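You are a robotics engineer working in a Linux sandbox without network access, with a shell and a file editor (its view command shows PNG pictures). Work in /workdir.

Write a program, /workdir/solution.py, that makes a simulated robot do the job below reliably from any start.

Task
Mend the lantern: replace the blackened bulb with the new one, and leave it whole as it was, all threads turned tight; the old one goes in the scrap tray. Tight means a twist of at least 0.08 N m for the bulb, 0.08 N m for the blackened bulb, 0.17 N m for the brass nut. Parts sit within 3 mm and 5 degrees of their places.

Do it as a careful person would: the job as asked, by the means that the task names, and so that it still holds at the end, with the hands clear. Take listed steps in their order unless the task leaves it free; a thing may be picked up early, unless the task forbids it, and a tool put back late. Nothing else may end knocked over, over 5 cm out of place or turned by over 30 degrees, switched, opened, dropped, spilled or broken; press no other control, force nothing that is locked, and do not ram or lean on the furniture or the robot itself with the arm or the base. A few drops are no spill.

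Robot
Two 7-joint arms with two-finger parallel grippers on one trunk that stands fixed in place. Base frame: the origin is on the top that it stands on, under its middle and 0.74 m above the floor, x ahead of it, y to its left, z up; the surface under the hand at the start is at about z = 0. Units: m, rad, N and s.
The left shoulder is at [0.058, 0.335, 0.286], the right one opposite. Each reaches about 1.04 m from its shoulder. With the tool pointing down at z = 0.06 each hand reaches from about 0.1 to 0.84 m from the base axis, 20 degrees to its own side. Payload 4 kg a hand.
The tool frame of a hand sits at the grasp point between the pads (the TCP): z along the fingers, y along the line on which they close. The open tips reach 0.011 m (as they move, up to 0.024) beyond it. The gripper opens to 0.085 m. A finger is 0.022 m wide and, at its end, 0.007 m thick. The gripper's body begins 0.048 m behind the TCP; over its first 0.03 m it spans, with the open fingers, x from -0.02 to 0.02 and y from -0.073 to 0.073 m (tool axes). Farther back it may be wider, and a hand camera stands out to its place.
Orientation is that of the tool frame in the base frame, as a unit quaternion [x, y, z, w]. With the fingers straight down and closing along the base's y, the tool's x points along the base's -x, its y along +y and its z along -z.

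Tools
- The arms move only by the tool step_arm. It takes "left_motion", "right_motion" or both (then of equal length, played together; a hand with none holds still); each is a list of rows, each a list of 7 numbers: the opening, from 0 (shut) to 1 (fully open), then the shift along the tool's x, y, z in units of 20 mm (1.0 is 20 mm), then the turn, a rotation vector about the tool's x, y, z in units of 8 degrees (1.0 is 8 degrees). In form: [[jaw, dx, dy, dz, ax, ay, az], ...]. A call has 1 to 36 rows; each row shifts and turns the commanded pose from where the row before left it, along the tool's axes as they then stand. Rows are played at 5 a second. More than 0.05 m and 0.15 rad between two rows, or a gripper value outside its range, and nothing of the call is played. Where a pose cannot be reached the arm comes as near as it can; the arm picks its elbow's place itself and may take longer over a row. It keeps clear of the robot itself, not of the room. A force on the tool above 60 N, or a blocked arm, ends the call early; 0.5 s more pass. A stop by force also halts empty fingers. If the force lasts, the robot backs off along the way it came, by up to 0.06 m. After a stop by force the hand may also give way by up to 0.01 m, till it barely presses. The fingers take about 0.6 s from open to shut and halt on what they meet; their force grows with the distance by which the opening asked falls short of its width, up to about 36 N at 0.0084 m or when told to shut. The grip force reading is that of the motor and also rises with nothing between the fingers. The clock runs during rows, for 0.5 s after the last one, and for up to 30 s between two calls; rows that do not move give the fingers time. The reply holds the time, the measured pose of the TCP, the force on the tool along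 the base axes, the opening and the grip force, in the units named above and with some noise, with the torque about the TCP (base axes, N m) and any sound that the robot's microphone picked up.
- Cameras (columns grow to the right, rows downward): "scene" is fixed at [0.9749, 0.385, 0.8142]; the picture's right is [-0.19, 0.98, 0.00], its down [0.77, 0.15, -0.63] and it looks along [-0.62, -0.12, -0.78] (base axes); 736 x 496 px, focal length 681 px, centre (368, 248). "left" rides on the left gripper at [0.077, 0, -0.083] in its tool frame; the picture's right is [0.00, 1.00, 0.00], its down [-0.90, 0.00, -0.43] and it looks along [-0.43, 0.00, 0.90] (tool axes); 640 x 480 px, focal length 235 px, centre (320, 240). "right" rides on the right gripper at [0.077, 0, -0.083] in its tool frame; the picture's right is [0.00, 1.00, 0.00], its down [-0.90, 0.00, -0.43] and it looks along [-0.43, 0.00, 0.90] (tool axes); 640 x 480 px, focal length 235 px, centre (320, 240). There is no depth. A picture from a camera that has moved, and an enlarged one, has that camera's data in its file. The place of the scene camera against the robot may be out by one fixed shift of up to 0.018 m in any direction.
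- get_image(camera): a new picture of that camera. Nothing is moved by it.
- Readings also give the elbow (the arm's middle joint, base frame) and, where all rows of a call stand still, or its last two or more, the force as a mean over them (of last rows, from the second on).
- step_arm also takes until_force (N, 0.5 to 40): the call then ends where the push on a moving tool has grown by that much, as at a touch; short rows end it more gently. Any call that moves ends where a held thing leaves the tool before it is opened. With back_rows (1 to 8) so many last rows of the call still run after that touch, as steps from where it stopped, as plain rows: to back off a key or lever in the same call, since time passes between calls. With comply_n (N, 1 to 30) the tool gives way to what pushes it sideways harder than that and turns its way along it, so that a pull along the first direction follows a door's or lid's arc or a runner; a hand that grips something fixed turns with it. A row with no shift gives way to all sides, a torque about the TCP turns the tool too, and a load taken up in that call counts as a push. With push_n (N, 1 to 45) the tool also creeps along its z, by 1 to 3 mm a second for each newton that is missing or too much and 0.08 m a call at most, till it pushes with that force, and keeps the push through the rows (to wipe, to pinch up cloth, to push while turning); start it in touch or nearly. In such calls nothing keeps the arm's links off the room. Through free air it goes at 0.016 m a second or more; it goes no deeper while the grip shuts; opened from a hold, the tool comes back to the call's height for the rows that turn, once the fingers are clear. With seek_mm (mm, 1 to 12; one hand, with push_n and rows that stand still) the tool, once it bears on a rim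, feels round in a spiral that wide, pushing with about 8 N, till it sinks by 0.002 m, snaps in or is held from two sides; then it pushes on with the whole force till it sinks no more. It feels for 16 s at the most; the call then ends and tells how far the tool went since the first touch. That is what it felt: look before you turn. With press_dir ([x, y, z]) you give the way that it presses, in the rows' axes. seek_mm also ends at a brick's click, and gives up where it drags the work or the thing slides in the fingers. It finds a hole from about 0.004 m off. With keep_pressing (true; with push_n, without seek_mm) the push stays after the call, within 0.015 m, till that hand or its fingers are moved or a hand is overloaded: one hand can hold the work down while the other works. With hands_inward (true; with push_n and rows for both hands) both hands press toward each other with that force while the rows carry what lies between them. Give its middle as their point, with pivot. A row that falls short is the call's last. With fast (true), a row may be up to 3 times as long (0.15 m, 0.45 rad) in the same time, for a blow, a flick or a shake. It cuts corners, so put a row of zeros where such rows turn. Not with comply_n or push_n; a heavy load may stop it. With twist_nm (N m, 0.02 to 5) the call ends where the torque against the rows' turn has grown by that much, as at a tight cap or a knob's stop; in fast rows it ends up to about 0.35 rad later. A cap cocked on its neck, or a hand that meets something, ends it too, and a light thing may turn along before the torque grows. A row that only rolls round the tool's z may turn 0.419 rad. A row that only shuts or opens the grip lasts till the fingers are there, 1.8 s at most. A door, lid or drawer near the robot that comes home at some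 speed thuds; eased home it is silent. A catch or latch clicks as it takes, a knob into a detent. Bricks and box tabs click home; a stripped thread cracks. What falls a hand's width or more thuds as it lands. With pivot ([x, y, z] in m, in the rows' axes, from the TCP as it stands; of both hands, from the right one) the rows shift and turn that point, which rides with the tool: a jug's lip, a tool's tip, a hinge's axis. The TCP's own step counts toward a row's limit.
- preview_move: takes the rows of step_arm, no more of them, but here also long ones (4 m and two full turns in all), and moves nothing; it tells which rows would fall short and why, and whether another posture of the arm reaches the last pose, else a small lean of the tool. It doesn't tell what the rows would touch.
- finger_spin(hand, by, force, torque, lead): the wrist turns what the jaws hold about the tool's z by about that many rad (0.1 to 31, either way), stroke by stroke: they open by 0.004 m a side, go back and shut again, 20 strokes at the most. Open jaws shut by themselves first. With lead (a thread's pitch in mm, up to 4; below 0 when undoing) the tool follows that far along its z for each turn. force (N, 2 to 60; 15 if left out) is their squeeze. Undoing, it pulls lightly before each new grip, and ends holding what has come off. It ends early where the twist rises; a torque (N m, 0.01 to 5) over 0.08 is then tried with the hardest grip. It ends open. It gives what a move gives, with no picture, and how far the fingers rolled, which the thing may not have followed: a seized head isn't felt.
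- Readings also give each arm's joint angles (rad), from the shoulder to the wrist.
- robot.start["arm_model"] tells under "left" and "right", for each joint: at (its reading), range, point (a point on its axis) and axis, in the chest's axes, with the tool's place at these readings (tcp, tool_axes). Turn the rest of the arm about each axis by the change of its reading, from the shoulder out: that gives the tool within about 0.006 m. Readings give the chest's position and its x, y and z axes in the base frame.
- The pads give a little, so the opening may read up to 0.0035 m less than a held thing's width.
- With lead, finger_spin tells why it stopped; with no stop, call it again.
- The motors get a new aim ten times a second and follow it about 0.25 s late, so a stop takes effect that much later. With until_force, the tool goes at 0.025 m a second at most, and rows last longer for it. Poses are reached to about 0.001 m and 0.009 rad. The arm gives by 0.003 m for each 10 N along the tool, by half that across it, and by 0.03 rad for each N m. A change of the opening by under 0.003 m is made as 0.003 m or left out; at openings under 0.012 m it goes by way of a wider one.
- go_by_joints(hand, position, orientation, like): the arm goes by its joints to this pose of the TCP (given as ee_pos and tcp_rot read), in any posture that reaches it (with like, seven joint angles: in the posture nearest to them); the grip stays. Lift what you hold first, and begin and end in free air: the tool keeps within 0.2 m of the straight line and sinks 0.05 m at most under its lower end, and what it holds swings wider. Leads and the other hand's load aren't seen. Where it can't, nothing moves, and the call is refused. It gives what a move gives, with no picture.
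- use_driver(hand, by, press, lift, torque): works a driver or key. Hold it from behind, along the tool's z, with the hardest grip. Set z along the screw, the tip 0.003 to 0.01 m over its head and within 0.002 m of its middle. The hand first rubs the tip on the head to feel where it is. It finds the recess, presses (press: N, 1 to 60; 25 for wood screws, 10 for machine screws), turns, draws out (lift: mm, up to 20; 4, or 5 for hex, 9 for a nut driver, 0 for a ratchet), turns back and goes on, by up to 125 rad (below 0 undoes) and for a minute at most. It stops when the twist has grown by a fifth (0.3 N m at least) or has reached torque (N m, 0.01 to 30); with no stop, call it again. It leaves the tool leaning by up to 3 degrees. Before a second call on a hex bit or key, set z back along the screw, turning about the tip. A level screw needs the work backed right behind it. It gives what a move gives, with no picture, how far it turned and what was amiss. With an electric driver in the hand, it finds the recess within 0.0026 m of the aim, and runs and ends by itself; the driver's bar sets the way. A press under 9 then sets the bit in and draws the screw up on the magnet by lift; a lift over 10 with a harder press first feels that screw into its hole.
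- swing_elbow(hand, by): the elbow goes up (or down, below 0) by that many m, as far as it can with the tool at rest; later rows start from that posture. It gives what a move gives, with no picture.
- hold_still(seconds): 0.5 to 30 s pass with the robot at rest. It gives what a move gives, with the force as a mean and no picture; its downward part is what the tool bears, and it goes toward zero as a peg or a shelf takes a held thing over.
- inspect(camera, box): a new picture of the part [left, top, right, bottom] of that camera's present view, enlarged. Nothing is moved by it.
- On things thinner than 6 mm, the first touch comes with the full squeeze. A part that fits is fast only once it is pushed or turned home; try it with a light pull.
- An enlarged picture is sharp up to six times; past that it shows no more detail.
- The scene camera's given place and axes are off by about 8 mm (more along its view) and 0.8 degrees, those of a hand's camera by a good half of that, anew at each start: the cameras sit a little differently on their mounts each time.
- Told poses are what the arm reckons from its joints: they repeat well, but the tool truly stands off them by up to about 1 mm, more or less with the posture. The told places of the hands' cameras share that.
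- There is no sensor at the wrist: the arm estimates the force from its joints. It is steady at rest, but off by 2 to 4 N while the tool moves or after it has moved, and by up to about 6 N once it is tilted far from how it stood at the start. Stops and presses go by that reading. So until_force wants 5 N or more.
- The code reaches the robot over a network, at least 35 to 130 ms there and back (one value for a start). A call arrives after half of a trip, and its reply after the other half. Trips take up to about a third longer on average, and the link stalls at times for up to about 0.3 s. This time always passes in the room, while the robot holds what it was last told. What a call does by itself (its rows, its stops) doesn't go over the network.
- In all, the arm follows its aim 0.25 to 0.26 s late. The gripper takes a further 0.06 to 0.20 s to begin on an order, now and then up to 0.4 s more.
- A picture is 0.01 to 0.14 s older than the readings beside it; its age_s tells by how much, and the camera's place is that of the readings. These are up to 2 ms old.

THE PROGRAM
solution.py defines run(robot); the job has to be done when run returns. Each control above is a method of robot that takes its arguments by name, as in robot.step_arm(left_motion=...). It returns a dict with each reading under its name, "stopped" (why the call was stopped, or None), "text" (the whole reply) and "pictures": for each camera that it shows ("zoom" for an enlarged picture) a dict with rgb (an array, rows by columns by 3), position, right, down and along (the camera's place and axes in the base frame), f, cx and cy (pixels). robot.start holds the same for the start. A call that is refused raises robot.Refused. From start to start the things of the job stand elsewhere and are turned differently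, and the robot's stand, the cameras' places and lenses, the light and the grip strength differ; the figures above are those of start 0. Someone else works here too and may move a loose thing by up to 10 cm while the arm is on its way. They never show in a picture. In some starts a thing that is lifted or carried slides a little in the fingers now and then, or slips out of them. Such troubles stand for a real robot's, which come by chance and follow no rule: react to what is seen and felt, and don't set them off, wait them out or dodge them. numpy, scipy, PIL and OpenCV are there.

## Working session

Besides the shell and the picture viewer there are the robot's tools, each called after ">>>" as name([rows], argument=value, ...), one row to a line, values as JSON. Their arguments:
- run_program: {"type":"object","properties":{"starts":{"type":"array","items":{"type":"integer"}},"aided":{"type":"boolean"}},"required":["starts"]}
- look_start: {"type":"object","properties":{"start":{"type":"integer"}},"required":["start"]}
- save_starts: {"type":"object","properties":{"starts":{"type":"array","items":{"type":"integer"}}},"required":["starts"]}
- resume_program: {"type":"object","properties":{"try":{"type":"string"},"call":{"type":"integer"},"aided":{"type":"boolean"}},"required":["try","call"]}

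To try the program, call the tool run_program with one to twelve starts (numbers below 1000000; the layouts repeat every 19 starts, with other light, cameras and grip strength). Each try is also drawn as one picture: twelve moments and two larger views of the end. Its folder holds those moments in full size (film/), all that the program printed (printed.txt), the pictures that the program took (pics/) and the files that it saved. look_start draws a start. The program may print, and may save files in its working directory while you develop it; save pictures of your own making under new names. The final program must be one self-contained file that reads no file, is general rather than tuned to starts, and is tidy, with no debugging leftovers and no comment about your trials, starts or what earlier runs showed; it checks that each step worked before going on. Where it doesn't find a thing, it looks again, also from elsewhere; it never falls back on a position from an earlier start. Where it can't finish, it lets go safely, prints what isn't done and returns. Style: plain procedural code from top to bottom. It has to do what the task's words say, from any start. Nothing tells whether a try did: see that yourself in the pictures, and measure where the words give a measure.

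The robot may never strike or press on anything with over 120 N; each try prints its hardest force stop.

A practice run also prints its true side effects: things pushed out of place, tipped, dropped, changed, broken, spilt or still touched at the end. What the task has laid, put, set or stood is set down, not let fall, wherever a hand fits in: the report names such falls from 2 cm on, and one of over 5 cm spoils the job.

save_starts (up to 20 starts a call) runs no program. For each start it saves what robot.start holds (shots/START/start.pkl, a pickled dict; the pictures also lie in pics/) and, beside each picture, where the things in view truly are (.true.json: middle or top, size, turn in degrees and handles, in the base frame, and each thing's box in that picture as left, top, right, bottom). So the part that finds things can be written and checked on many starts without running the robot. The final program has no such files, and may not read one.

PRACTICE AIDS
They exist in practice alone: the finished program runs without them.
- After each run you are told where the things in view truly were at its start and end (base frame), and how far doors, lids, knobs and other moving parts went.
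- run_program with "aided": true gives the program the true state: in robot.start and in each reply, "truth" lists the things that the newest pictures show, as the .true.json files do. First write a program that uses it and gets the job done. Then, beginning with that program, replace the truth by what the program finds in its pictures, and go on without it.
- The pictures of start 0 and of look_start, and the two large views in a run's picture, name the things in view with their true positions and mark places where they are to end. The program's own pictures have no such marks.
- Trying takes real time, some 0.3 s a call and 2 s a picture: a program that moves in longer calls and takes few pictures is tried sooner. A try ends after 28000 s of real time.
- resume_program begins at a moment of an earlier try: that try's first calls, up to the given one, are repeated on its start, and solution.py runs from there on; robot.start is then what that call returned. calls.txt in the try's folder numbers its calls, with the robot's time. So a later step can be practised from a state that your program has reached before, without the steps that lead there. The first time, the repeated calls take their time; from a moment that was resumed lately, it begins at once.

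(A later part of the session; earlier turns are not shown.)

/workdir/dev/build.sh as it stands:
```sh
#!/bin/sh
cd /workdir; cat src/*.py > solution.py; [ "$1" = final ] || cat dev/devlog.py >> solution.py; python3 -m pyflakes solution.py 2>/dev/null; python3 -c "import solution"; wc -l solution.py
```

```bash
cd /workdir && cat src/60_nuts.py src/90_run.py
```

```text
# ---------------------------------------------------------------- the nuts

def stance(top, heading):
    """The leaning pose whose fingertips hold the nut with this top, beside the cage."""
    axes = attitude(heading, NUT_LEAN)
    return top - 0.005 * UP - NUT_DEPTH * axes[:, 2], axes


def plan_nut(top):
    """The hand that turns a nut, the headings it sweeps between, and where the nut waits on the dish."""
    outward = heading_of(top - state["lantern"])
    for hand in (state["main"], state["helper"]):
        bearing = heading_of(top - shoulder(hand))
        for side in sorted((1, -1), key=lambda each: np.cos(outward + each * NUT_SWEEP[1:].mean() - bearing)):
            nearest, near, far = outward + side * NUT_SWEEP
            if all(arm_spans(hand, *stance(top, heading)) for heading in (near, far)):
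                waiting = at_height(state["lantern"] + 0.074 * unit(outward + side * np.radians(38)), NUT_TOP - TAB_THICKNESS)
                return dict(hand=hand, stud=top, nearest=nearest, near=near, far=far, waiting=waiting, radius=NUT_RADIUS, height=0.0)
    raise Trouble("a nut is out of reach")


def see_nut(nut, guess, reach=0.01):
    """The nut's top as the hand sees it near a guess; its size in the picture gives its distance."""
    for _ in range(2):
        view = look(nut["hand"], guess, reach + 0.018)
        for top, radius in nuts_in(view, guess, reach):
            return view["place"] + (top - view["place"]) * nut["radius"] / radius, top, radius
    raise Slipped("a nut is not where it should be")


def on_stud(nut):
    return nut["stud"] + nut["height"] * UP


def measure_nut(nut):
    """How far the nut stands over its tight place."""
    keep_elbow_up(nut["hand"])
    move(nut["hand"], *stance(on_stud(nut), nut["far"]), NUT_CLEAR)
    top = see_nut(nut, on_stud(nut))[0]
    if gap(top, nut["stud"]) > 0.003:
        raise Slipped("a nut is off its stud")
    nut["height"] = float(np.clip(top[2] - NUT_TOP, 0, NUT_THREAD))
    return top[2] - NUT_TOP


def stroke_nut(nut, way, count):
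    """Turn the nut by gripping, sweeping and going back open; way is 1 to undo it and -1 to do it up."""
    hand, headings = nut["hand"], np.linspace(*sorted((nut["near"], nut["far"]))[::way], 4)
    sweep = [stance(on_stud(nut), heading) for heading in headings]
    stroke = [(*each, NUT_GRIP) for each in sweep] + [(*each, NUT_CLEAR) for each in sweep[::-1]]
    for first in range(0, count, 4):
        move(hand, *sweep[0], NUT_CLEAR)
        follow(hand, stroke * min(4, count - first), start=sweep[0])


def roll_nut(nut, way, count):
    """Spin the loose nut by drawing one pad along it and the other one back, a sixth of a turn at most each time."""
    hand, heading = nut["hand"], (2 * nut["near"] + nut["far"]) / 3
    place, axes = stance(on_stud(nut), heading)
    out, aside = unit(heading), 0.0034 * way * unit(heading + np.pi / 2)
    corners = [(0.009, -1), (0.003, -1), (-0.003, -1), (-0.003, 1), (0.003, 1), (0.009, 1)]
    loop, home = [(place + a * out + b * aside, axes, NUT_ROLL) for a, b in corners], place + 0.009 * out
    move(hand, place, axes, NUT_CLEAR)
    for first in range(0, count, 5):
        move(hand, home, axes, NUT_ROLL)
        follow(hand, loop * min(5, count - first) + [(home, axes, NUT_ROLL)], start=(home, axes))
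    move(hand, place, axes, NUT_CLEAR)


def note_hold(nut, top):
    place, axes = pose(nut["hand"])
    nut["held"] = axes.T @ (top - place)


def grip_nut(nut, top):
    note_hold(nut, top)
    grip(nut["hand"], NUT_SQUEEZE, 2 * NUT_RADIUS, lattice((-0.013, -0.013, 0.012), (0.013, 0.013, 0.032)))


def held_top(nut):
    place, axes = pose(nut["hand"])
    return place + axes @ nut["held"]


def lifts_off(nut):
    """Pull lightly at the held nut; if it is still on its thread, let it go."""
    hand = nut["hand"]
    start = pose(hand)[0]
    if not rise(hand, 0.005, longest=0.0013, until_force=8) and pose(hand)[0][2] > start[2] + 0.003:
        return True
    let_go(hand, NUT_CLEAR)
    del nut["lying"]
    return False


def reach_round_nut(nut):
    """Bring the open fingers down round the nut on its stud."""
    hand = nut["hand"]
    let_go(hand, NUT_CLEAR)
    travel(hand, *stance(on_stud(nut), nut["far"]), above=0.03)
    close_in(hand, *stance(see_nut(nut, on_stud(nut))[1], nut["far"]))


def undo_nut(nut):
    """Turn the nut off its thread; it ends in the fingers just over its stud, or lies loose there."""
    hand = nut["hand"]
    if not state["mount"][hand].any():
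        nut["stud"] = min(calibrate(hand), key=lambda top: gap(top, nut["stud"]))
    reach_round_nut(nut)
    if nut["height"] == 0:
        _, nut["stud"], nut["radius"] = see_nut(nut, nut["stud"])
    stroke_nut(nut, 1, 4)
    measure_nut(nut)
    for _ in range(4):
        if nut["height"] < NUT_THREAD - 0.002:
            roll_nut(nut, 1, int(5.5 * (NUT_THREAD - 0.001 - nut["height"]) / NUT_PITCH))
            measure_nut(nut)
    for _ in range(12):
        stroke_nut(nut, 1, int(np.clip(16 * (NUT_THREAD - nut["height"]) / NUT_PITCH + 2, 4, 32)))
        nut["lying"] = on_stud(nut)
        measure_nut(nut)
        move(hand, *stance(on_stud(nut), nut["far"]))
        grip_nut(nut, on_stud(nut))
        if lifts_off(nut):
            return
    raise Trouble("a nut does not come off")


def stance_at(nut, top):
    """The deepest grip on the nut anywhere on the dish, with the hand beside what stands in its middle and over the stud."""
    hand, outward = nut["hand"], heading_of(top - state["lantern"])
    side = np.copysign(1, wrap((nut["near"] + nut["far"]) / 2 - outward))
    heights, points, grips = height_map(0.0, ["dish"]), hand_points(NUT_CLEAR), []
    for heading in outward + side * np.radians([21, -21, 0, 32, -32, 42, -42, 63, -63, 90, -90]):
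        for shift in (0.0, 0.0035, 0.007):
            place, axes = stance(top + shift * unit(heading), heading)
            x, y, z = axes.T @ (at_height(nut["stud"], STUD_TOP) - place)
            lift = max(0.0, tip_reach(NUT_CLEAR) + 0.001 - z) if abs(x) < 0.015 and 0.012 < abs(y) < 0.029 else 0.0
            if arm_spans(hand, place, axes) and headroom(heights, hand, points, place + lift * UP, axes) >= 0:
                grips.append((lift + 0.3 * shift, (place + lift * UP, axes)))
    if not grips:
        raise NoWay("a nut lies out of reach")
    return min(grips, key=lambda each: each[0])[1]


def fetch_nut(nut):
    """Find the loose nut and take hold of it."""
    def guesses_in(view, middle, reach):
        return [top for top, _ in nuts_in(view, middle, reach) if gap(top, other.get("lying", other["stud"])) > NUT_RADIUS]

    def sight(_, guess):
        travel(hand, *stance_at(nut, guess), above=0.025)
        return see_nut(nut, guess, 0.02)[0]

    hand, other = nut["hand"], next(each for each in state["nuts"] if each is not nut)
    let_go(hand, NUT_CLEAR)
    nut["lying"] = find(hand, "a nut", nut["lying"], guesses_in, sight)
    if nut["lying"][2] < nut["waiting"][2] - 0.0025:
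        raise Trouble("a nut has fallen over")
    close_in(hand, *stance_at(nut, nut["lying"]))
    grip_nut(nut, nut["lying"])
    if gap(nut["lying"], nut["stud"]) < 0.003 and not lifts_off(nut):
        raise Slipped("a nut is on its thread")


def carry_nut(nut, goal, heading):
    """Take the held nut to just above a place for its top, no higher than the stud makes it necessary."""
    hand = nut["hand"]
    first, way = facing(hand), []
    for top, turn in zip(np.linspace(held_top(nut), goal, 6), np.linspace(0, wrap(heading - first), 6)):
        least = NUT_TOP + np.interp(gap(top, nut["stud"]), (0.012, 0.04), (NUT_THREAD + 0.006, 0.002))
        axes = attitude(first + turn, NUT_LEAN)
        way.append((at_height(top, max(least, top[2] + 0.002)) - axes @ nut["held"], axes, NUT_SQUEEZE))
    try:
        if gap(held_top(nut), goal) < 0.06:
            follow(hand, way, longest=0.005)
        else:
            travel(hand, *way[-1][:2])
    finally:
        nut["lying"] = at_height(held_top(nut), NUT_TOP)


def park_nut(nut):
    """Lay the held nut on the dish."""
    hand = nut["hand"]
    carry_nut(nut, nut["waiting"], heading_and_swing(stance_at(nut, nut["waiting"])[1])[0])
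    feel_down(hand, 0.015)
    let_go(hand, NUT_CLEAR)
    rise(hand, 0.03)
    nut["lying"] = see_nut(nut, nut["waiting"])[0]


def clear_dish():
    """See that both nuts still lie out of the way, and lay back one that has been moved."""
    middle = at_height(state["lantern"], NUT_TOP - TAB_THICKNESS)
    take_turn(state["main"])
    tops = [top for top, _ in nuts_in(look_from_above(state["main"], middle, 0.24, DISH_RADIUS), middle, DISH_RADIUS)]
    strays = [top for top in tops if all(gap(top, nut["waiting"]) > 0.008 for nut in state["nuts"])]
    for nut in state["nuts"]:
        if strays and all(gap(top, nut["waiting"]) > 0.008 for top in tops):
            nut["lying"] = min(strays, key=lambda top: gap(top, nut["lying"]))
            take_turn(nut["hand"])
            fetch_nut(nut)
            park_nut(nut)
    take_turn(state["main"])


def set_on_stud(nut):
    """Lower the held nut till it sinks onto its stud; if it slides or tips in the fingers, or stays high, lay it back."""
    hand = nut["hand"]
    carry_nut(nut, on_stud(nut), nut["far"])
    top = see_nut(nut, held_top(nut), 0.014)[0]
    steady = np.linalg.norm(top - held_top(nut)) < 0.0045
    note_hold(nut, top)
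    for _ in range(4):
        if steady:
            move_exactly(hand, pose(hand)[0] + on_stud(nut) - held_top(nut) + 0.006 * UP, attitude(nut["far"], NUT_LEAN))
            feel_down(hand, 0.015)
            steady = np.linalg.norm(see_nut(nut, on_stud(nut))[0] - held_top(nut)) < 0.0018
            if steady and held_top(nut)[2] < on_stud(nut)[2] + 0.001:
                return
            rise(hand, 0.006, longest=0.002)
    note_hold(nut, see_nut(nut, held_top(nut), 0.014)[0] - 0.004 * UP)
    park_nut(nut)
    raise Misfit("a nut does not go onto its stud")


def start_nut(nut):
    """Fetch the nut from the dish and turn it till it has taken its thread."""
    fetch_nut(nut)
    nut["height"] = NUT_THREAD
    set_on_stud(nut)
    let_go(nut["hand"], NUT_CLEAR)
    for _ in range(4):
        stroke_nut(nut, -1, 12)
        if measure_nut(nut) < NUT_THREAD - 0.001:
            del nut["lying"]
            return
    raise Slipped("a nut does not take its thread")


def tighten_nut(nut):
    """Stroke on until the twist keeps coming. Only a nut's flats take much of it, so each sweep is wide and is finished."""
    hand, ends = nut["hand"], sorted((nut["nearest"], nut["far"]), reverse=True)
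    sweep = [(*stance(on_stud(nut), heading), NUT_SQUEEZE) for heading in np.linspace(*ends, 9)]
    felt = []
    for _ in range(40):
        move(hand, *sweep[0][:2], NUT_CLEAR)
        felt.append(follow(hand, sweep, start=sweep[0][:2], twist_nm=0.24))
        if felt[-1]:
            follow(hand, sweep[-1:], start=stance(on_stud(nut), facing(hand)))
        set_opening(hand, NUT_CLEAR)
        if sum(felt[-7:]) == 6:
            return
    raise Trouble("a nut does not get tight")


def do_up_nut(nut):
    for _ in range(5):
        roll_nut(nut, -1, int(7 * nut["height"] / NUT_PITCH) + 2)
        if measure_nut(nut) < 0.0005:
            break
    tighten_nut(nut)
    if measure_nut(nut) > 0.002:
        raise Trouble("a nut jams above its seat")
    rise(nut["hand"], 0.04)


def take_off_nut(index):
    nut = state["nuts"][index]
    take_turn(nut["hand"])
    (fetch_nut if "lying" in nut else undo_nut)(nut)
    park_nut(nut)


def put_back_nut(index):
    nut = state["nuts"][index]
    take_turn(nut["hand"])
    (start_nut if "lying" in nut else reach_round_nut)(nut)
    do_up_nut(nut)


# ---------------------------------------------------------------- the job

def stand_clear():
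    """Set down whatever is still held, and take the hands away."""
    hand = state["working"]
    try:
        if state["load"][hand]:
            rise(hand, -pose(hand)[0][2], until_force=6)
        let_go(hand, min(FULL_OPENING, float(reading(hand, "gripper_width")) + 0.012))
        take_turn(state["main"])
        withdraw(state["main"])
    except (Trouble, state["robot"].Refused) as trouble:
        print(f"The hands may not be clear: {trouble}.")


def run(robot):
    hands = ("left", "right")
    state.update(robot=robot, now=dict(robot.start), things={}, spots={}, headings={}, main="left", working="left",
                 load={hand: [] for hand in hands}, opening={hand: FULL_OPENING for hand in hands},
                 mount={hand: np.zeros(6) for hand in hands})
    to_do = [("finding the parts", prepare),
             ("taking off the near nut", take_off_nut, 0),
             ("taking off the far nut", take_off_nut, 1),
             ("taking off the cage", take_off_cage),
             ("taking off the globe", take_off_globe),
             ("laying the blackened bulb in the tray", scrap_old_bulb),
             ("screwing the new bulb tight", fit_new_bulb),
             ("putting back the globe", put_back_globe),
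             ("putting back the cage", put_back_cage),
             ("screwing the far nut tight", put_back_nut, 1),
             ("screwing the near nut tight", put_back_nut, 0)]
    try:
        while to_do:
            with_retries(*to_do[0][1:])
            del to_do[0]
        print("The lantern is mended.")
    except (Trouble, robot.Refused) as trouble:
        print(f"Stopped: {trouble}. Not done: {', '.join(step[0] for step in to_do)}.")
    stand_clear()
```

```bash
cd /workdir && cat src/70_parts.py
```

```text
# ---------------------------------------------------------------- the cage and the globe

def grips_on(name, foot, headings, leans=LEANS[:1]):
    """Poses that hold the upright cage or globe with its foot at this place."""
    attitudes = [attitude(heading, lean) for lean in leans for heading in headings]
    return [(foot + COVERS[name]["height"] * UP - COVERS[name]["depth"] * axes[:, 2], axes) for axes in attitudes]


def foot_of(hand, name):
    """Where the foot of the held cage or globe is."""
    place, axes = pose(hand)
    return place + COVERS[name]["depth"] * axes[:, 2] - COVERS[name]["height"] * UP


def reach_over(hand, name, spot, headings, above):
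    """Travel to a height over a grip on the cage or the globe on the table, and return that grip."""
    poses = grips_on(name, at_height(spot, 0.0), headings, LEANS)
    return travel_to_any(hand, roomy(hand, poses, COVERS[name]["clear"], [name], [0.01, 0.004, 0.0]), above)


def grip_cover(hand, name):
    cover = COVERS[name]
    room = lattice((*np.negative(cover["foot"]), 0.0), (*cover["foot"], cover["height"])) @ turned([0.0, lean_of(hand), 0.0])
    grip(hand, cover["shut"], cover["width"], room + cover["depth"] * UP)
    forget_spot(name)


def leave(hand, name):
    """Open the hand, and note that the cage or the globe now stands under it."""
    let_go(hand, COVERS[name]["clear"])
    if over_lantern(hand):
        lantern_stands(name)
    else:
        note_spot(name, foot_of(hand, name))
        state["headings"][name] = facing(hand)
    rise(hand, 0.05)


def set_aside(hand, name, lean=None):
    """Lift the held cage or globe off and stand it on the table; where it slips out over the table, it stays."""
    lean = lean_of(hand) if lean is None else lean
    try:
        if over_lantern(hand):
            if rise(hand, 0.018, longest=0.003, until_force=15):
                raise Trouble(f"the {name} sticks")
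            rise(hand, 0.17 - foot_of(hand, name)[2], longest=0.015)
            lantern_stands(COVERS[name]["under"])
        spots = parking_spots(hand, ON_TABLE[name][0] + 0.008)
        poses = [each for spot in spots for each in grips_on(name, spot, easy_headings(hand, spot, 4), [lean])]
        travel_to_any(hand, roomy(hand, poses, COVERS[name]["clear"], margins=[0.012]), above=CLEARANCE)
        feel_down(hand, CLEARANCE + 0.015)
    except Slipped:
        if over_lantern(hand):
            leave(hand, name)
            raise
    leave(hand, name)


def lift_cage(hand, turns):
    """Bring the knob to the middle between wide fingers, slide down it, and set the cage aside."""
    let_go(hand, FULL_OPENING)
    poses = grips_on("cage", at_height(state["lantern"], DISH_FLOOR), state["outward"] + np.radians(turns))
    place, axes = travel_to_any(hand, poses, above=0.03)
    close_in(hand, place + 0.008 * UP, axes)
    set_opening(hand, COVERS["cage"]["width"] + 0.005)
    move(hand, place, axes, until_force=8)
    grip_cover(hand, "cage")
    set_aside(hand, "cage")


def take_off_cage():
    take_turn(state["main"])
    try:
        lift_cage(state["main"], (90, 270))
    except Slipped:
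        # A cage that has fallen back may lean on its studs, and it leans across its tabs.
        lift_cage(state["main"], (180, 0))
        state["headings"]["cage"] += np.pi / 2


def take_off_globe():
    hand, seat = state["main"], at_height(state["lantern"], DISH_FLOOR)
    let_go(hand, COVERS["globe"]["clear"])
    close_in(hand, *travel_to_any(hand, grips_on("globe", seat, easy_headings(hand, seat, 4)), above=0.05))
    grip_cover(hand, "globe")
    state["headings"]["seated globe"] = facing(hand)
    set_aside(hand, "globe")


def sight_globe(hand, guess):
    """The middle of the standing globe's shoulder; only from straight above is its outline a full circle."""
    view = look_from_above(hand, guess, 0.16, 0.08)
    fits = [fit_circle(view, each, GLOBE_RADIUS, lambda colours: -brightness(colours), 0.003) for each in globes_in(view, guess, 0.04)]
    for middle, radius, seen in sorted(fits, key=lambda fit: -fit[2])[:1]:
        if gap(middle, guess) > 0.008 or (seen > 0.5 and abs(radius - GLOBE_RADIUS) < 0.0015):
            note_spot("globe", middle)
            return middle
    raise Slipped("the globe is not where it should be")


def put_back_globe():
    """Stand the globe over the bulb, turned as it was wherever the wrist allows."""
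    hand, seat, headings = state["main"], at_height(state["lantern"], DISH_FLOOR), state["headings"]
    if state["stage"] == "globe":
        take_off_globe()
    clear_dish()
    let_go(hand, COVERS["globe"]["clear"])
    top = find(hand, "the globe", at_height(state["spots"]["globe"], GLOBE_SHOULDER), globes_in, sight_globe)
    turn = headings["globe"] - headings["seated globe"]
    place, axes = reach_over(hand, "globe", top, np.add(easy_headings(hand, seat, 12), turn), 0.05)
    view = look(hand, top, 0.06)
    if not any(gap(seen, top) < 0.007 for level in (top, at_height(top, 0.002)) for seen in globes_in(view, level, 0.04)):
        raise Slipped("the globe has been moved")
    close_in(hand, place, axes)
    grip_cover(hand, "globe")
    headings["seated globe"] = facing(hand) - turn
    poses = grips_on("globe", seat, [headings["seated globe"], *easy_headings(hand, seat, 4)], [lean_of(hand)])
    try:
        lift_off_table(hand)
        lower_into(hand, *travel_to_any(hand, poses, above=0.115), 0.006, 0.002)
    except Slipped as slip:
        (set_aside if isinstance(slip, Misfit) else leave)(hand, "globe")
        raise
    leave(hand, "globe")


def note_tabs(tabs):
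    """Note the heading, next to the last one, from which the fingers close along the cage's tabs."""
    state["headings"]["cage"] += wrap(2 * (tabs + np.pi / 2 - state["headings"]["cage"])) / 2


def cages_in(view, middle, reach):
    for place, tabs in filter(None, [cage_in(view, middle, reach)]):
        note_tabs(tabs)
        yield place


def sight_cage(hand, guess):
    """The middle of the standing cage's foot, from the holes that show on both sides of the hand."""
    for _ in range(2):
        reach_over(hand, "cage", guess, state["headings"]["cage"] + np.array([0.0, np.pi]), 0.038)
        view = look(hand, guess, 0.105)
        found = cage_in(view, guess, 0.02)
        if not found:
            break
        holes = tab_holes_in(view, *found)
        guess, tabs = (at_height(np.mean(holes, axis=0), guess[2]), heading_of(holes[1] - holes[0])) if holes else found
        note_tabs(tabs)
        note_spot("cage", guess)
        if holes and np.mean(holes, axis=0)[2] < 0.007:
            return guess
    raise Slipped("the cage is not where it should be")


def find_fallen_cage(hand, spot):
    """Foot and axes of the cage that leans or lies about this spot, from a row of views."""
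    for _ in range(3):
        across = unit(heading_of(spot - shoulder(hand)) + np.pi / 2)
        views = [look_from_above(hand, spot + aside * across, 0.3) for aside in (-0.15, -0.05, 0.05, 0.15)]
        foot, axes, misfit = fallen_cage_in(views, spot, 0.2, state["lantern"])
        spot = foot + 0.06 * axes[:, 2]
        if misfit < 0.0004:
            note_spot("cage", spot)
            return foot, axes
    raise Trouble("the cage is not to be seen")


def stand_up_cage(hand, spot):
    """Take the fallen cage by its knob and stand it on free table."""
    foot, axes = find_fallen_cage(hand, spot)
    cover = COVERS["cage"]
    knob, toward, tilt = foot + cover["height"] * axes[:, 2], heading_of(axes[:, 2]), np.arccos(axes[2, 2])
    attitudes = [attitude(toward + np.pi * (side < 0), side * lean)
                 for lean in min(tilt, np.radians(45)) - np.radians([0, 15, 30, 45]) for side in (1, -1)]
    poses = roomy(hand, [(knob - cover["depth"] * each[:, 2], each) for each in attitudes], cover["clear"], ["cage"])
    place, tool = travel_to_any(hand, poses, above=0.05)
    close_in(hand, place, tool)
    grip(hand, cover["shut"], cover["width"], (foot + cage_wires() @ axes.T - place) @ tool)
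    forget_spot("cage")
    set_aside(hand, "cage", np.arctan2(axes[:, 2] @ tool[:, 0], -axes[:, 2] @ tool[:, 2]))


def cage_in_hand(hand):
    """Where the middle of the held cage's foot is in the tool's frame, and how its tabs are turned there."""
    place, axes = pose(hand)
    guess = foot_of(hand, "cage") + TAB_THICKNESS / 2 * UP
    view = look(hand, guess, 0.095)
    found = cage_in(view, guess, 0.015)
    holes = found and tab_holes_in(view, *found)
    if not holes:
        raise Misfit("the cage does not hang as it should")
    twist = wrap(2 * (heading_of(holes[1] - holes[0]) - heading_of(axes[:, 1]))) / 2
    return axes.T @ (np.mean(holes, axis=0) - place), twist


def put_back_cage():
    hand, seat = state["main"], at_height(state["lantern"], DISH_FLOOR + TAB_THICKNESS / 2)
    if state["stage"] == "cage":
        take_off_cage()
    clear_dish()
    let_go(hand, COVERS["cage"]["clear"])
    spot = at_height(state["spots"]["cage"], TAB_THICKNESS / 2)
    try:
        spot = find(hand, "the cage", spot, cages_in, sight_cage)
    except Trouble:
        stand_up_cage(hand, spot)
        raise Slipped("the cage did not stand upright")
    close_in(hand, *reach_over(hand, "cage", spot, state["headings"]["cage"] + np.array([0.0, np.pi]), 0.03))
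    grip_cover(hand, "cage")
    try:
        lift_off_table(hand)
        foot, twist = cage_in_hand(hand)
        attitudes = [attitude(state["outward"] + turn - twist, lean_of(hand)) for turn in (np.pi / 2, -np.pi / 2)]
        lower_into(hand, *travel_to_any(hand, [(seat - axes @ foot, axes) for axes in attitudes], above=0.125), 0.012, 0.0014)
    except Slipped as slip:
        (set_aside if isinstance(slip, Misfit) else leave)(hand, "cage")
        raise
    leave(hand, "cage")


# ---------------------------------------------------------------- the bulbs

def grip_upright_bulb(hand):
    grip(hand, BULB_GRIP, 2 * BULB_RADIUS, lattice((-0.015, -0.015, 0.0), (0.015, 0.015, BULB_HOLD)))


def spin_bulb(hand, foot, way, outcome, **options):
    """Turn the bulb in the socket, in (way 1) or out (way -1), till the wrist tells of this outcome; the height of its foot.

    The strokes stay about the middle of the wrist's range, so that the arm keeps its posture.
    """
    place = at_height(state["lantern"], foot + BULB_HOLD)
    axes = attitude(heading_of(shoulder(hand) - place) + way * BULB_STROKE / 2)
    let_go(hand, BULB_CLEAR + 0.004)
    close_in(hand, *travel_to_any(hand, [(place, axes)], above=0.04))
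    for _ in range(24):
        grip_upright_bulb(hand)
        if outcome in command("finger_spin", hand=hand, by=way * BULB_STROKE, lead=way * 1000 * BULB_PITCH, **options)["text"]:
            return foot
        foot = np.clip(foot - way * BULB_PITCH * BULB_STROKE / (2 * np.pi), BULB_SEATED, BULB_LOOSE)
        let_go(hand, BULB_CLEAR + 0.004)
        move(hand, at_height(place, foot + BULB_HOLD), axes)
    raise Trouble("a bulb turns without end in the socket")


def unscrew_old_bulb(hand):
    spin_bulb(hand, BULB_SEATED, -1, "still held")
    grip_upright_bulb(hand)
    if rise(hand, 0.025, longest=0.004, until_force=12):
        raise Trouble("the blackened bulb sticks in the socket")
    lantern_stands("socket")


def find_tray(hand):
    for z in (0.2, 0.3, 0.3):
        view = look_from_above(hand, state["tray"].mean(0), z)
        tray = tray_in(view, state["tray"].mean(0), 0.3)
        if tray is not None:
            note_tray(tray)
            return view
    raise Trouble("the tray is not to be seen")


def tray_poses(hand):
    """Poses that hold the bulb aslant with its foot on the tray's floor, those with most room about the wrist first."""
    poses = []
    for heading in np.radians(np.arange(0, 360, 15)):
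        foot = at_height(state["tray"].mean(0) - 0.04 * unit(heading), TRAY_FLOOR + 0.004)
        poses += [(foot - BULB_HOLD * axes[:, 2], axes) for axes in (attitude(heading, TRAY_LEAN), attitude(heading + np.pi, -TRAY_LEAN))]
    heights, points = height_map(0.06, ["tray"]), hand_points(BULB_CLEAR)
    return sorted(roomy(hand, poses, BULB_CLEAR), key=lambda each: -round(headroom(heights, hand, points[points[:, 2] < -0.08], *each), 2))


def lay_in_tray(hand):
    find_tray(hand)
    place, _ = travel_to_any(hand, tray_poses(hand), above=0.03)
    move(hand, place, longest=0.003, until_force=6)
    let_go(hand, BULB_CLEAR)
    rise(hand, 0.06)


def scrap_old_bulb():
    hand = state["main"]
    unscrew_old_bulb(hand)
    try:
        lay_in_tray(hand)
    except Slipped:
        let_go(hand, BULB_CLEAR)
        if over_lantern(hand):
            lantern_stands("bulb")
            raise
    if not holds_bulb(find_tray(hand), state["tray"]):
        raise Trouble("the blackened bulb is not in the tray")


def sight_bulb(hand, guess):
    """The middle of the lying bulb's glass, measured from straight above; the heading of its tip is noted."""
    found = bulb_in(look_from_above(hand, guess, 0.13, 0.075), guess)
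    if not found:
        raise Slipped("the new bulb is not where it should be")
    glass, state["headings"]["bulb"] = found
    note_spot("bulb", glass)
    return glass


def bulb_grips(hand, glass, heading, slants, rolls):
    """Free poses that take the lying bulb by its glass; a slant is a side for the camera and a lean toward the tip."""
    points, poses = np.vstack([hand_points(BULB_CLEAR), hand_points(2 * BULB_RADIUS)]), []
    for roll in np.radians(rolls):
        for side, lean in slants:
            axes = turned(roll * unit(heading)) @ attitude(heading + np.pi * (side < 0), side * np.radians(lean))
            place = glass - 0.003 * unit(heading) - (tip_reach(2 * BULB_RADIUS) - 0.008) * axes[:, 2]
            lift = max(0.0, 0.003 - (place + points @ axes.T)[:, 2].min()) / -axes[2, 2]
            if lift < 0.005 and arm_spans(hand, place, axes):
                poses.append((place - lift * axes[:, 2], axes))
    return roomy(hand, poses, BULB_CLEAR, ["bulb"])


def handy_grips(hand, glass, heading):
    """Grips from which the bulb can be stood in the socket with the hand clear of the dish."""
    return bulb_grips(hand, glass, heading, [(-1, 30), (1, 45), (1, 35)], [0, 10, -10])


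def pick_new_bulb(hand):
    """Take hold of the lying bulb; where its foot is in the tool's frame, and the way to its tip."""
    let_go(hand, BULB_CLEAR)
    glass = find(hand, "the new bulb", at_height(state["spots"].get("bulb", pose(hand)[0]), BULB_RADIUS), bulbs_in, sight_bulb)
    heading = state["headings"]["bulb"]
    try:
        place, axes = travel_to_any(hand, handy_grips(hand, glass, heading), above=0.04)
    except NoWay:
        slants = [(side, lean) for lean in (0, 15, -15, 30, -30, 45, -45) for side in (1, -1)]
        place, axes = travel_to_any(hand, bulb_grips(hand, glass, heading, slants, [0, 12, -12, 24, -24]), above=0.04)
    if not white_things_in(look(hand, glass, 0.06), glass, 0.012):
        raise Slipped("the new bulb has been moved")
    close_in(hand, place, axes)
    place, axes = pose(hand)
    foot = axes.T @ (glass - (BULB_LENGTH - BULB_GLASS / 2) * unit(heading) - place) * [1, 0, 1]
    way = axes.T @ unit(heading) * [1, 0, 1]
    ball = lattice((-0.012,) * 3, (0.012,) * 3)
    grip(hand, BULB_GRIP, 2 * BULB_RADIUS, np.vstack([ball + foot + s * way for s in (0.012, 0.04, 0.067)]))
    forget_spot("bulb")
    return foot, way


def lay_new_bulb(hand, lying, way):
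    """Lay the held bulb on the table as it lay in this pose, but where it is easy to take; if it hangs, its foot trails."""
    poses = []
    for spot in parking_spots(hand, 0.06)[:4]:
        for heading in heading_of(spot - shoulder(hand)) + np.radians([45, -45, 0, 90, -90]):
            if any(strain(hand, *each) < 1 for each in handy_grips(hand, at_height(spot, BULB_RADIUS), heading)):
                poses.append((at_height(spot, lying[0][2]), turned((heading - heading_of(lying[1] @ way)) * UP) @ lying[1]))
    place, axes = travel_to_any(hand, roomy(hand, poses, BULB_CLEAR), above=CLEARANCE + 0.01)
    hanging = feel_down(hand, CLEARANCE + 0.015) - place[2]
    if hanging > 0.005:
        move(hand, place + hanging * axes @ way, longest=0.002, until_force=25)
    let_go(hand, BULB_CLEAR)
    note_spot("bulb", pose(hand)[0])
    rise(hand, 0.05)


def stand_new_bulb(hand):
    """Take the new bulb up, turn it upright and stand it in the socket."""
    seat = at_height(state["lantern"], BULB_LOOSE)
    foot, way = pick_new_bulb(hand)
    lying, width, lean = pose(hand), reading(hand, "gripper_width"), np.arctan2(way[0], -way[2])
    poses = [(seat - axes @ foot, axes) for axes in (attitude(heading, lean) for heading in easy_headings(hand, seat, 18))]
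    try:
        lift_off_table(hand)
        if abs(lean) > np.radians(65):
            raise Misfit("the new bulb has to be laid where it is easier to take")
        place, axes = travel_to_any(hand, roomy(hand, poses, BULB_CLEAR, ["lantern"]), above=0.045)
        if reading(hand, "gripper_width") < width - 0.001:
            raise Misfit("the new bulb has slid in the fingers")
        lower_into(hand, place, axes, SOCKET_TOP - BULB_LOOSE, 0.002)
    except Misfit:
        lay_new_bulb(hand, lying, way)
        raise
    except Slipped:
        if not over_lantern(hand):
            raise
    let_go(hand, BULB_CLEAR)
    rise(hand, 0.07)
    lantern_stands("bulb")


def fit_new_bulb():
    hand = state["main"]
    stand_new_bulb(hand)
    try:
        foot = spin_bulb(hand, BULB_LOOSE, 1, "torque asked for", torque=0.25)
    except Slipped:
        lantern_stands("socket")
        raise
    let_go(hand, BULB_CLEAR + 0.004)
    rise(hand, 0.05)
    if foot > BULB_SEATED + 0.006:
        raise Trouble("the new bulb jams above its seat")
```

```bash
cd /workdir && dev/build.sh && rm -f log.txt && cp -r src old/src_050 && cat dev/devlog.py | head -90
```

```text
1801 solution.py


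# ---- development log
import inspect as _inspect, pickle as _pickle, traceback as _tb
np.set_printoptions(precision=4, suppress=True, linewidth=220)
LOG = open("log.txt", "w")
def log(*a): print(*a, file=LOG, flush=True)
def truth(name): return [t for t in state["now"].get("truth", []) if t["name"] == name and "centre" in t]
_command = command
_seen = {}
def _who(): return "<".join([f.function for f in _inspect.stack()[2:8] if f.function not in ("follow", "move", "rise", "run", "job", "<module>", "wrapped", "with_retries")][:3])
def swivel(h):
    p, R = pose(h); w = p - 0.31 * R[:, 2] - shoulder(h); w /= np.linalg.norm(w)
    side = np.cross(UP, w); side /= np.linalg.norm(side); e = reading(h, "elbow") - shoulder(h)
    return np.degrees(np.arctan2(e @ side, e @ np.cross(w, side)))
def command(control, **arguments):
    reply = _command(control, **arguments)
    state["calls"] = state.get("calls", 0) + 1
    if control in ("inspect", "get_image"):
        s = "%d pic" % state["calls"]; p, R = pose(state.get("last", "left"))
    else:
        hands = [h for h in ("left", "right") if h + "_motion" in arguments or arguments.get("hand") == h] or [state.get("last", "left")]
        h = state["last"] = hands[0]
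        p, R = pose(h); y, sw = heading_and_swing(R)
        s = "%d %s %s t%.0f %s y%.0f l%.0f F%s M%.2f w%.1f/%.0f" % (state["calls"], _who()[:50], h[0], reply["clock"], " ".join("%.1f" % x for x in p * 1000), np.degrees(wrap(y)), np.degrees(np.linalg.norm(sw)), np.round(reply[h + "_force"]).astype(int), reply[h + "_moment"][2], reply[h + "_gripper_width"] * 1000, reply[h + "_finger_force"])
        s += " e%.0f" % swivel(h)
        if control != "step_arm" or _who().startswith("try_travel"): s += " q%s" % reading(h, "joint angles").round(1)
        ex = [l for l in reply["text"].split("\n") if not l.startswith(("left_", "right_", "chest", "clock", "left joints", "right joints"))]
        if ex: s += " !" + "|".join(ex).replace("; the commanded pose now lies on the row's line, as far along as the tool got", "").replace("the force on the tool changed by as much as was asked", "force").replace("; the commanded pose is now the measured one", "").replace("stopped in ", "")
    count = {}
    for t in reply.get("truth", []):
        if "centre" not in t: continue
        k = t["name"].split()[-1] if t["name"] != "blackened bulb" else "old"
        if k == "nut": k += str(count.setdefault(k, 0)); count["nut"] += 1
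        v = (t["centre"], t["yaw"], t["tilt"])
        if k in _seen and _seen[k] != v:
            c = np.array(t["centre"]); s += " {%s %s y%d t%d" % (k, (c * 1000).round().astype(int), t["yaw"], t["tilt"])
            if np.linalg.norm(c - p) < 0.1: s += " hand%s" % (R.T @ (c - p) * 1000).round(1)
            s += "}"
        _seen[k] = v
    log(s)
    return reply
def in_reach(hand, poses):
    rows = rows_along(pose(hand), [(*each, state["opening"][hand]) for each in poses], longest=9, widest=9)
    text = state["robot"].preview_move(**{f"{hand}_motion": rows})["text"]; r = "every row is in reach" in text
    state["calls"] = state.get("calls", 0) + 1
    if not r: log("%d no reach" % state["calls"], _who(), poses[-1][0], "y%.0f" % np.degrees(heading_and_swing(poses[-1][1])[0]), "top %.3f" % max(p[0][2] for p in poses), "n%d" % len(rows), reading(hand, "joint angles").round(1), text.replace("\n", "|")[:300])
    return r
def _short(x):
    if isinstance(x, (list, tuple)): return "(" + ", ".join(_short(e) for e in x) + ")"
    if isinstance(x, (float, np.floating)): return "%.5f" % x
    return str(x).replace("\n", "")
def _wrap(name):
    f = globals()[name]
    def wrapped(*a, **k):
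        try: r = f(*a, **k)
        except Trouble as e:
            log("  RAISE", name, repr(e)); raise
        log("  =", name, _short(r)[:200]); return r
    globals()[name] = wrapped
def _step(name):
    f = globals()[name]
    def wrapped(*a, **k):
        log("## %s at call %d t%.0f" % (name, state.get("calls", 0), state["now"]["clock"]))
        keep = {k: v for k, v in state.items() if k not in ("robot", "now")}
        keep["start"] = {k: v for k, v in state["robot"].start.items() if k != "truth"}
        _pickle.dump(keep, open("state_%03d_%s.pkl" % (state.get("calls", 0), name), "wb"))
        try: return f(*a, **k)
        except Trouble as e:
            log("  RAISE", name, repr(e), [x.name for x in _tb.extract_tb(e.__traceback__)][-4:]); raise
    globals()[name] = wrapped
for _n in "solve_mount see_nut measure_nut lifts_off spin_bulb find sight_globe sight_cage sight_bulb cage_in_hand pick_new_bulb fallen_cage_in tab_holes_in".split():
    if _n in globals(): _wrap(_n)
for _n in "prepare take_off_nut put_back_nut take_off_cage take_off_globe scrap_old_bulb fit_new_bulb put_back_globe put_back_cage".split():
    if _n in globals(): _step(_n)
```

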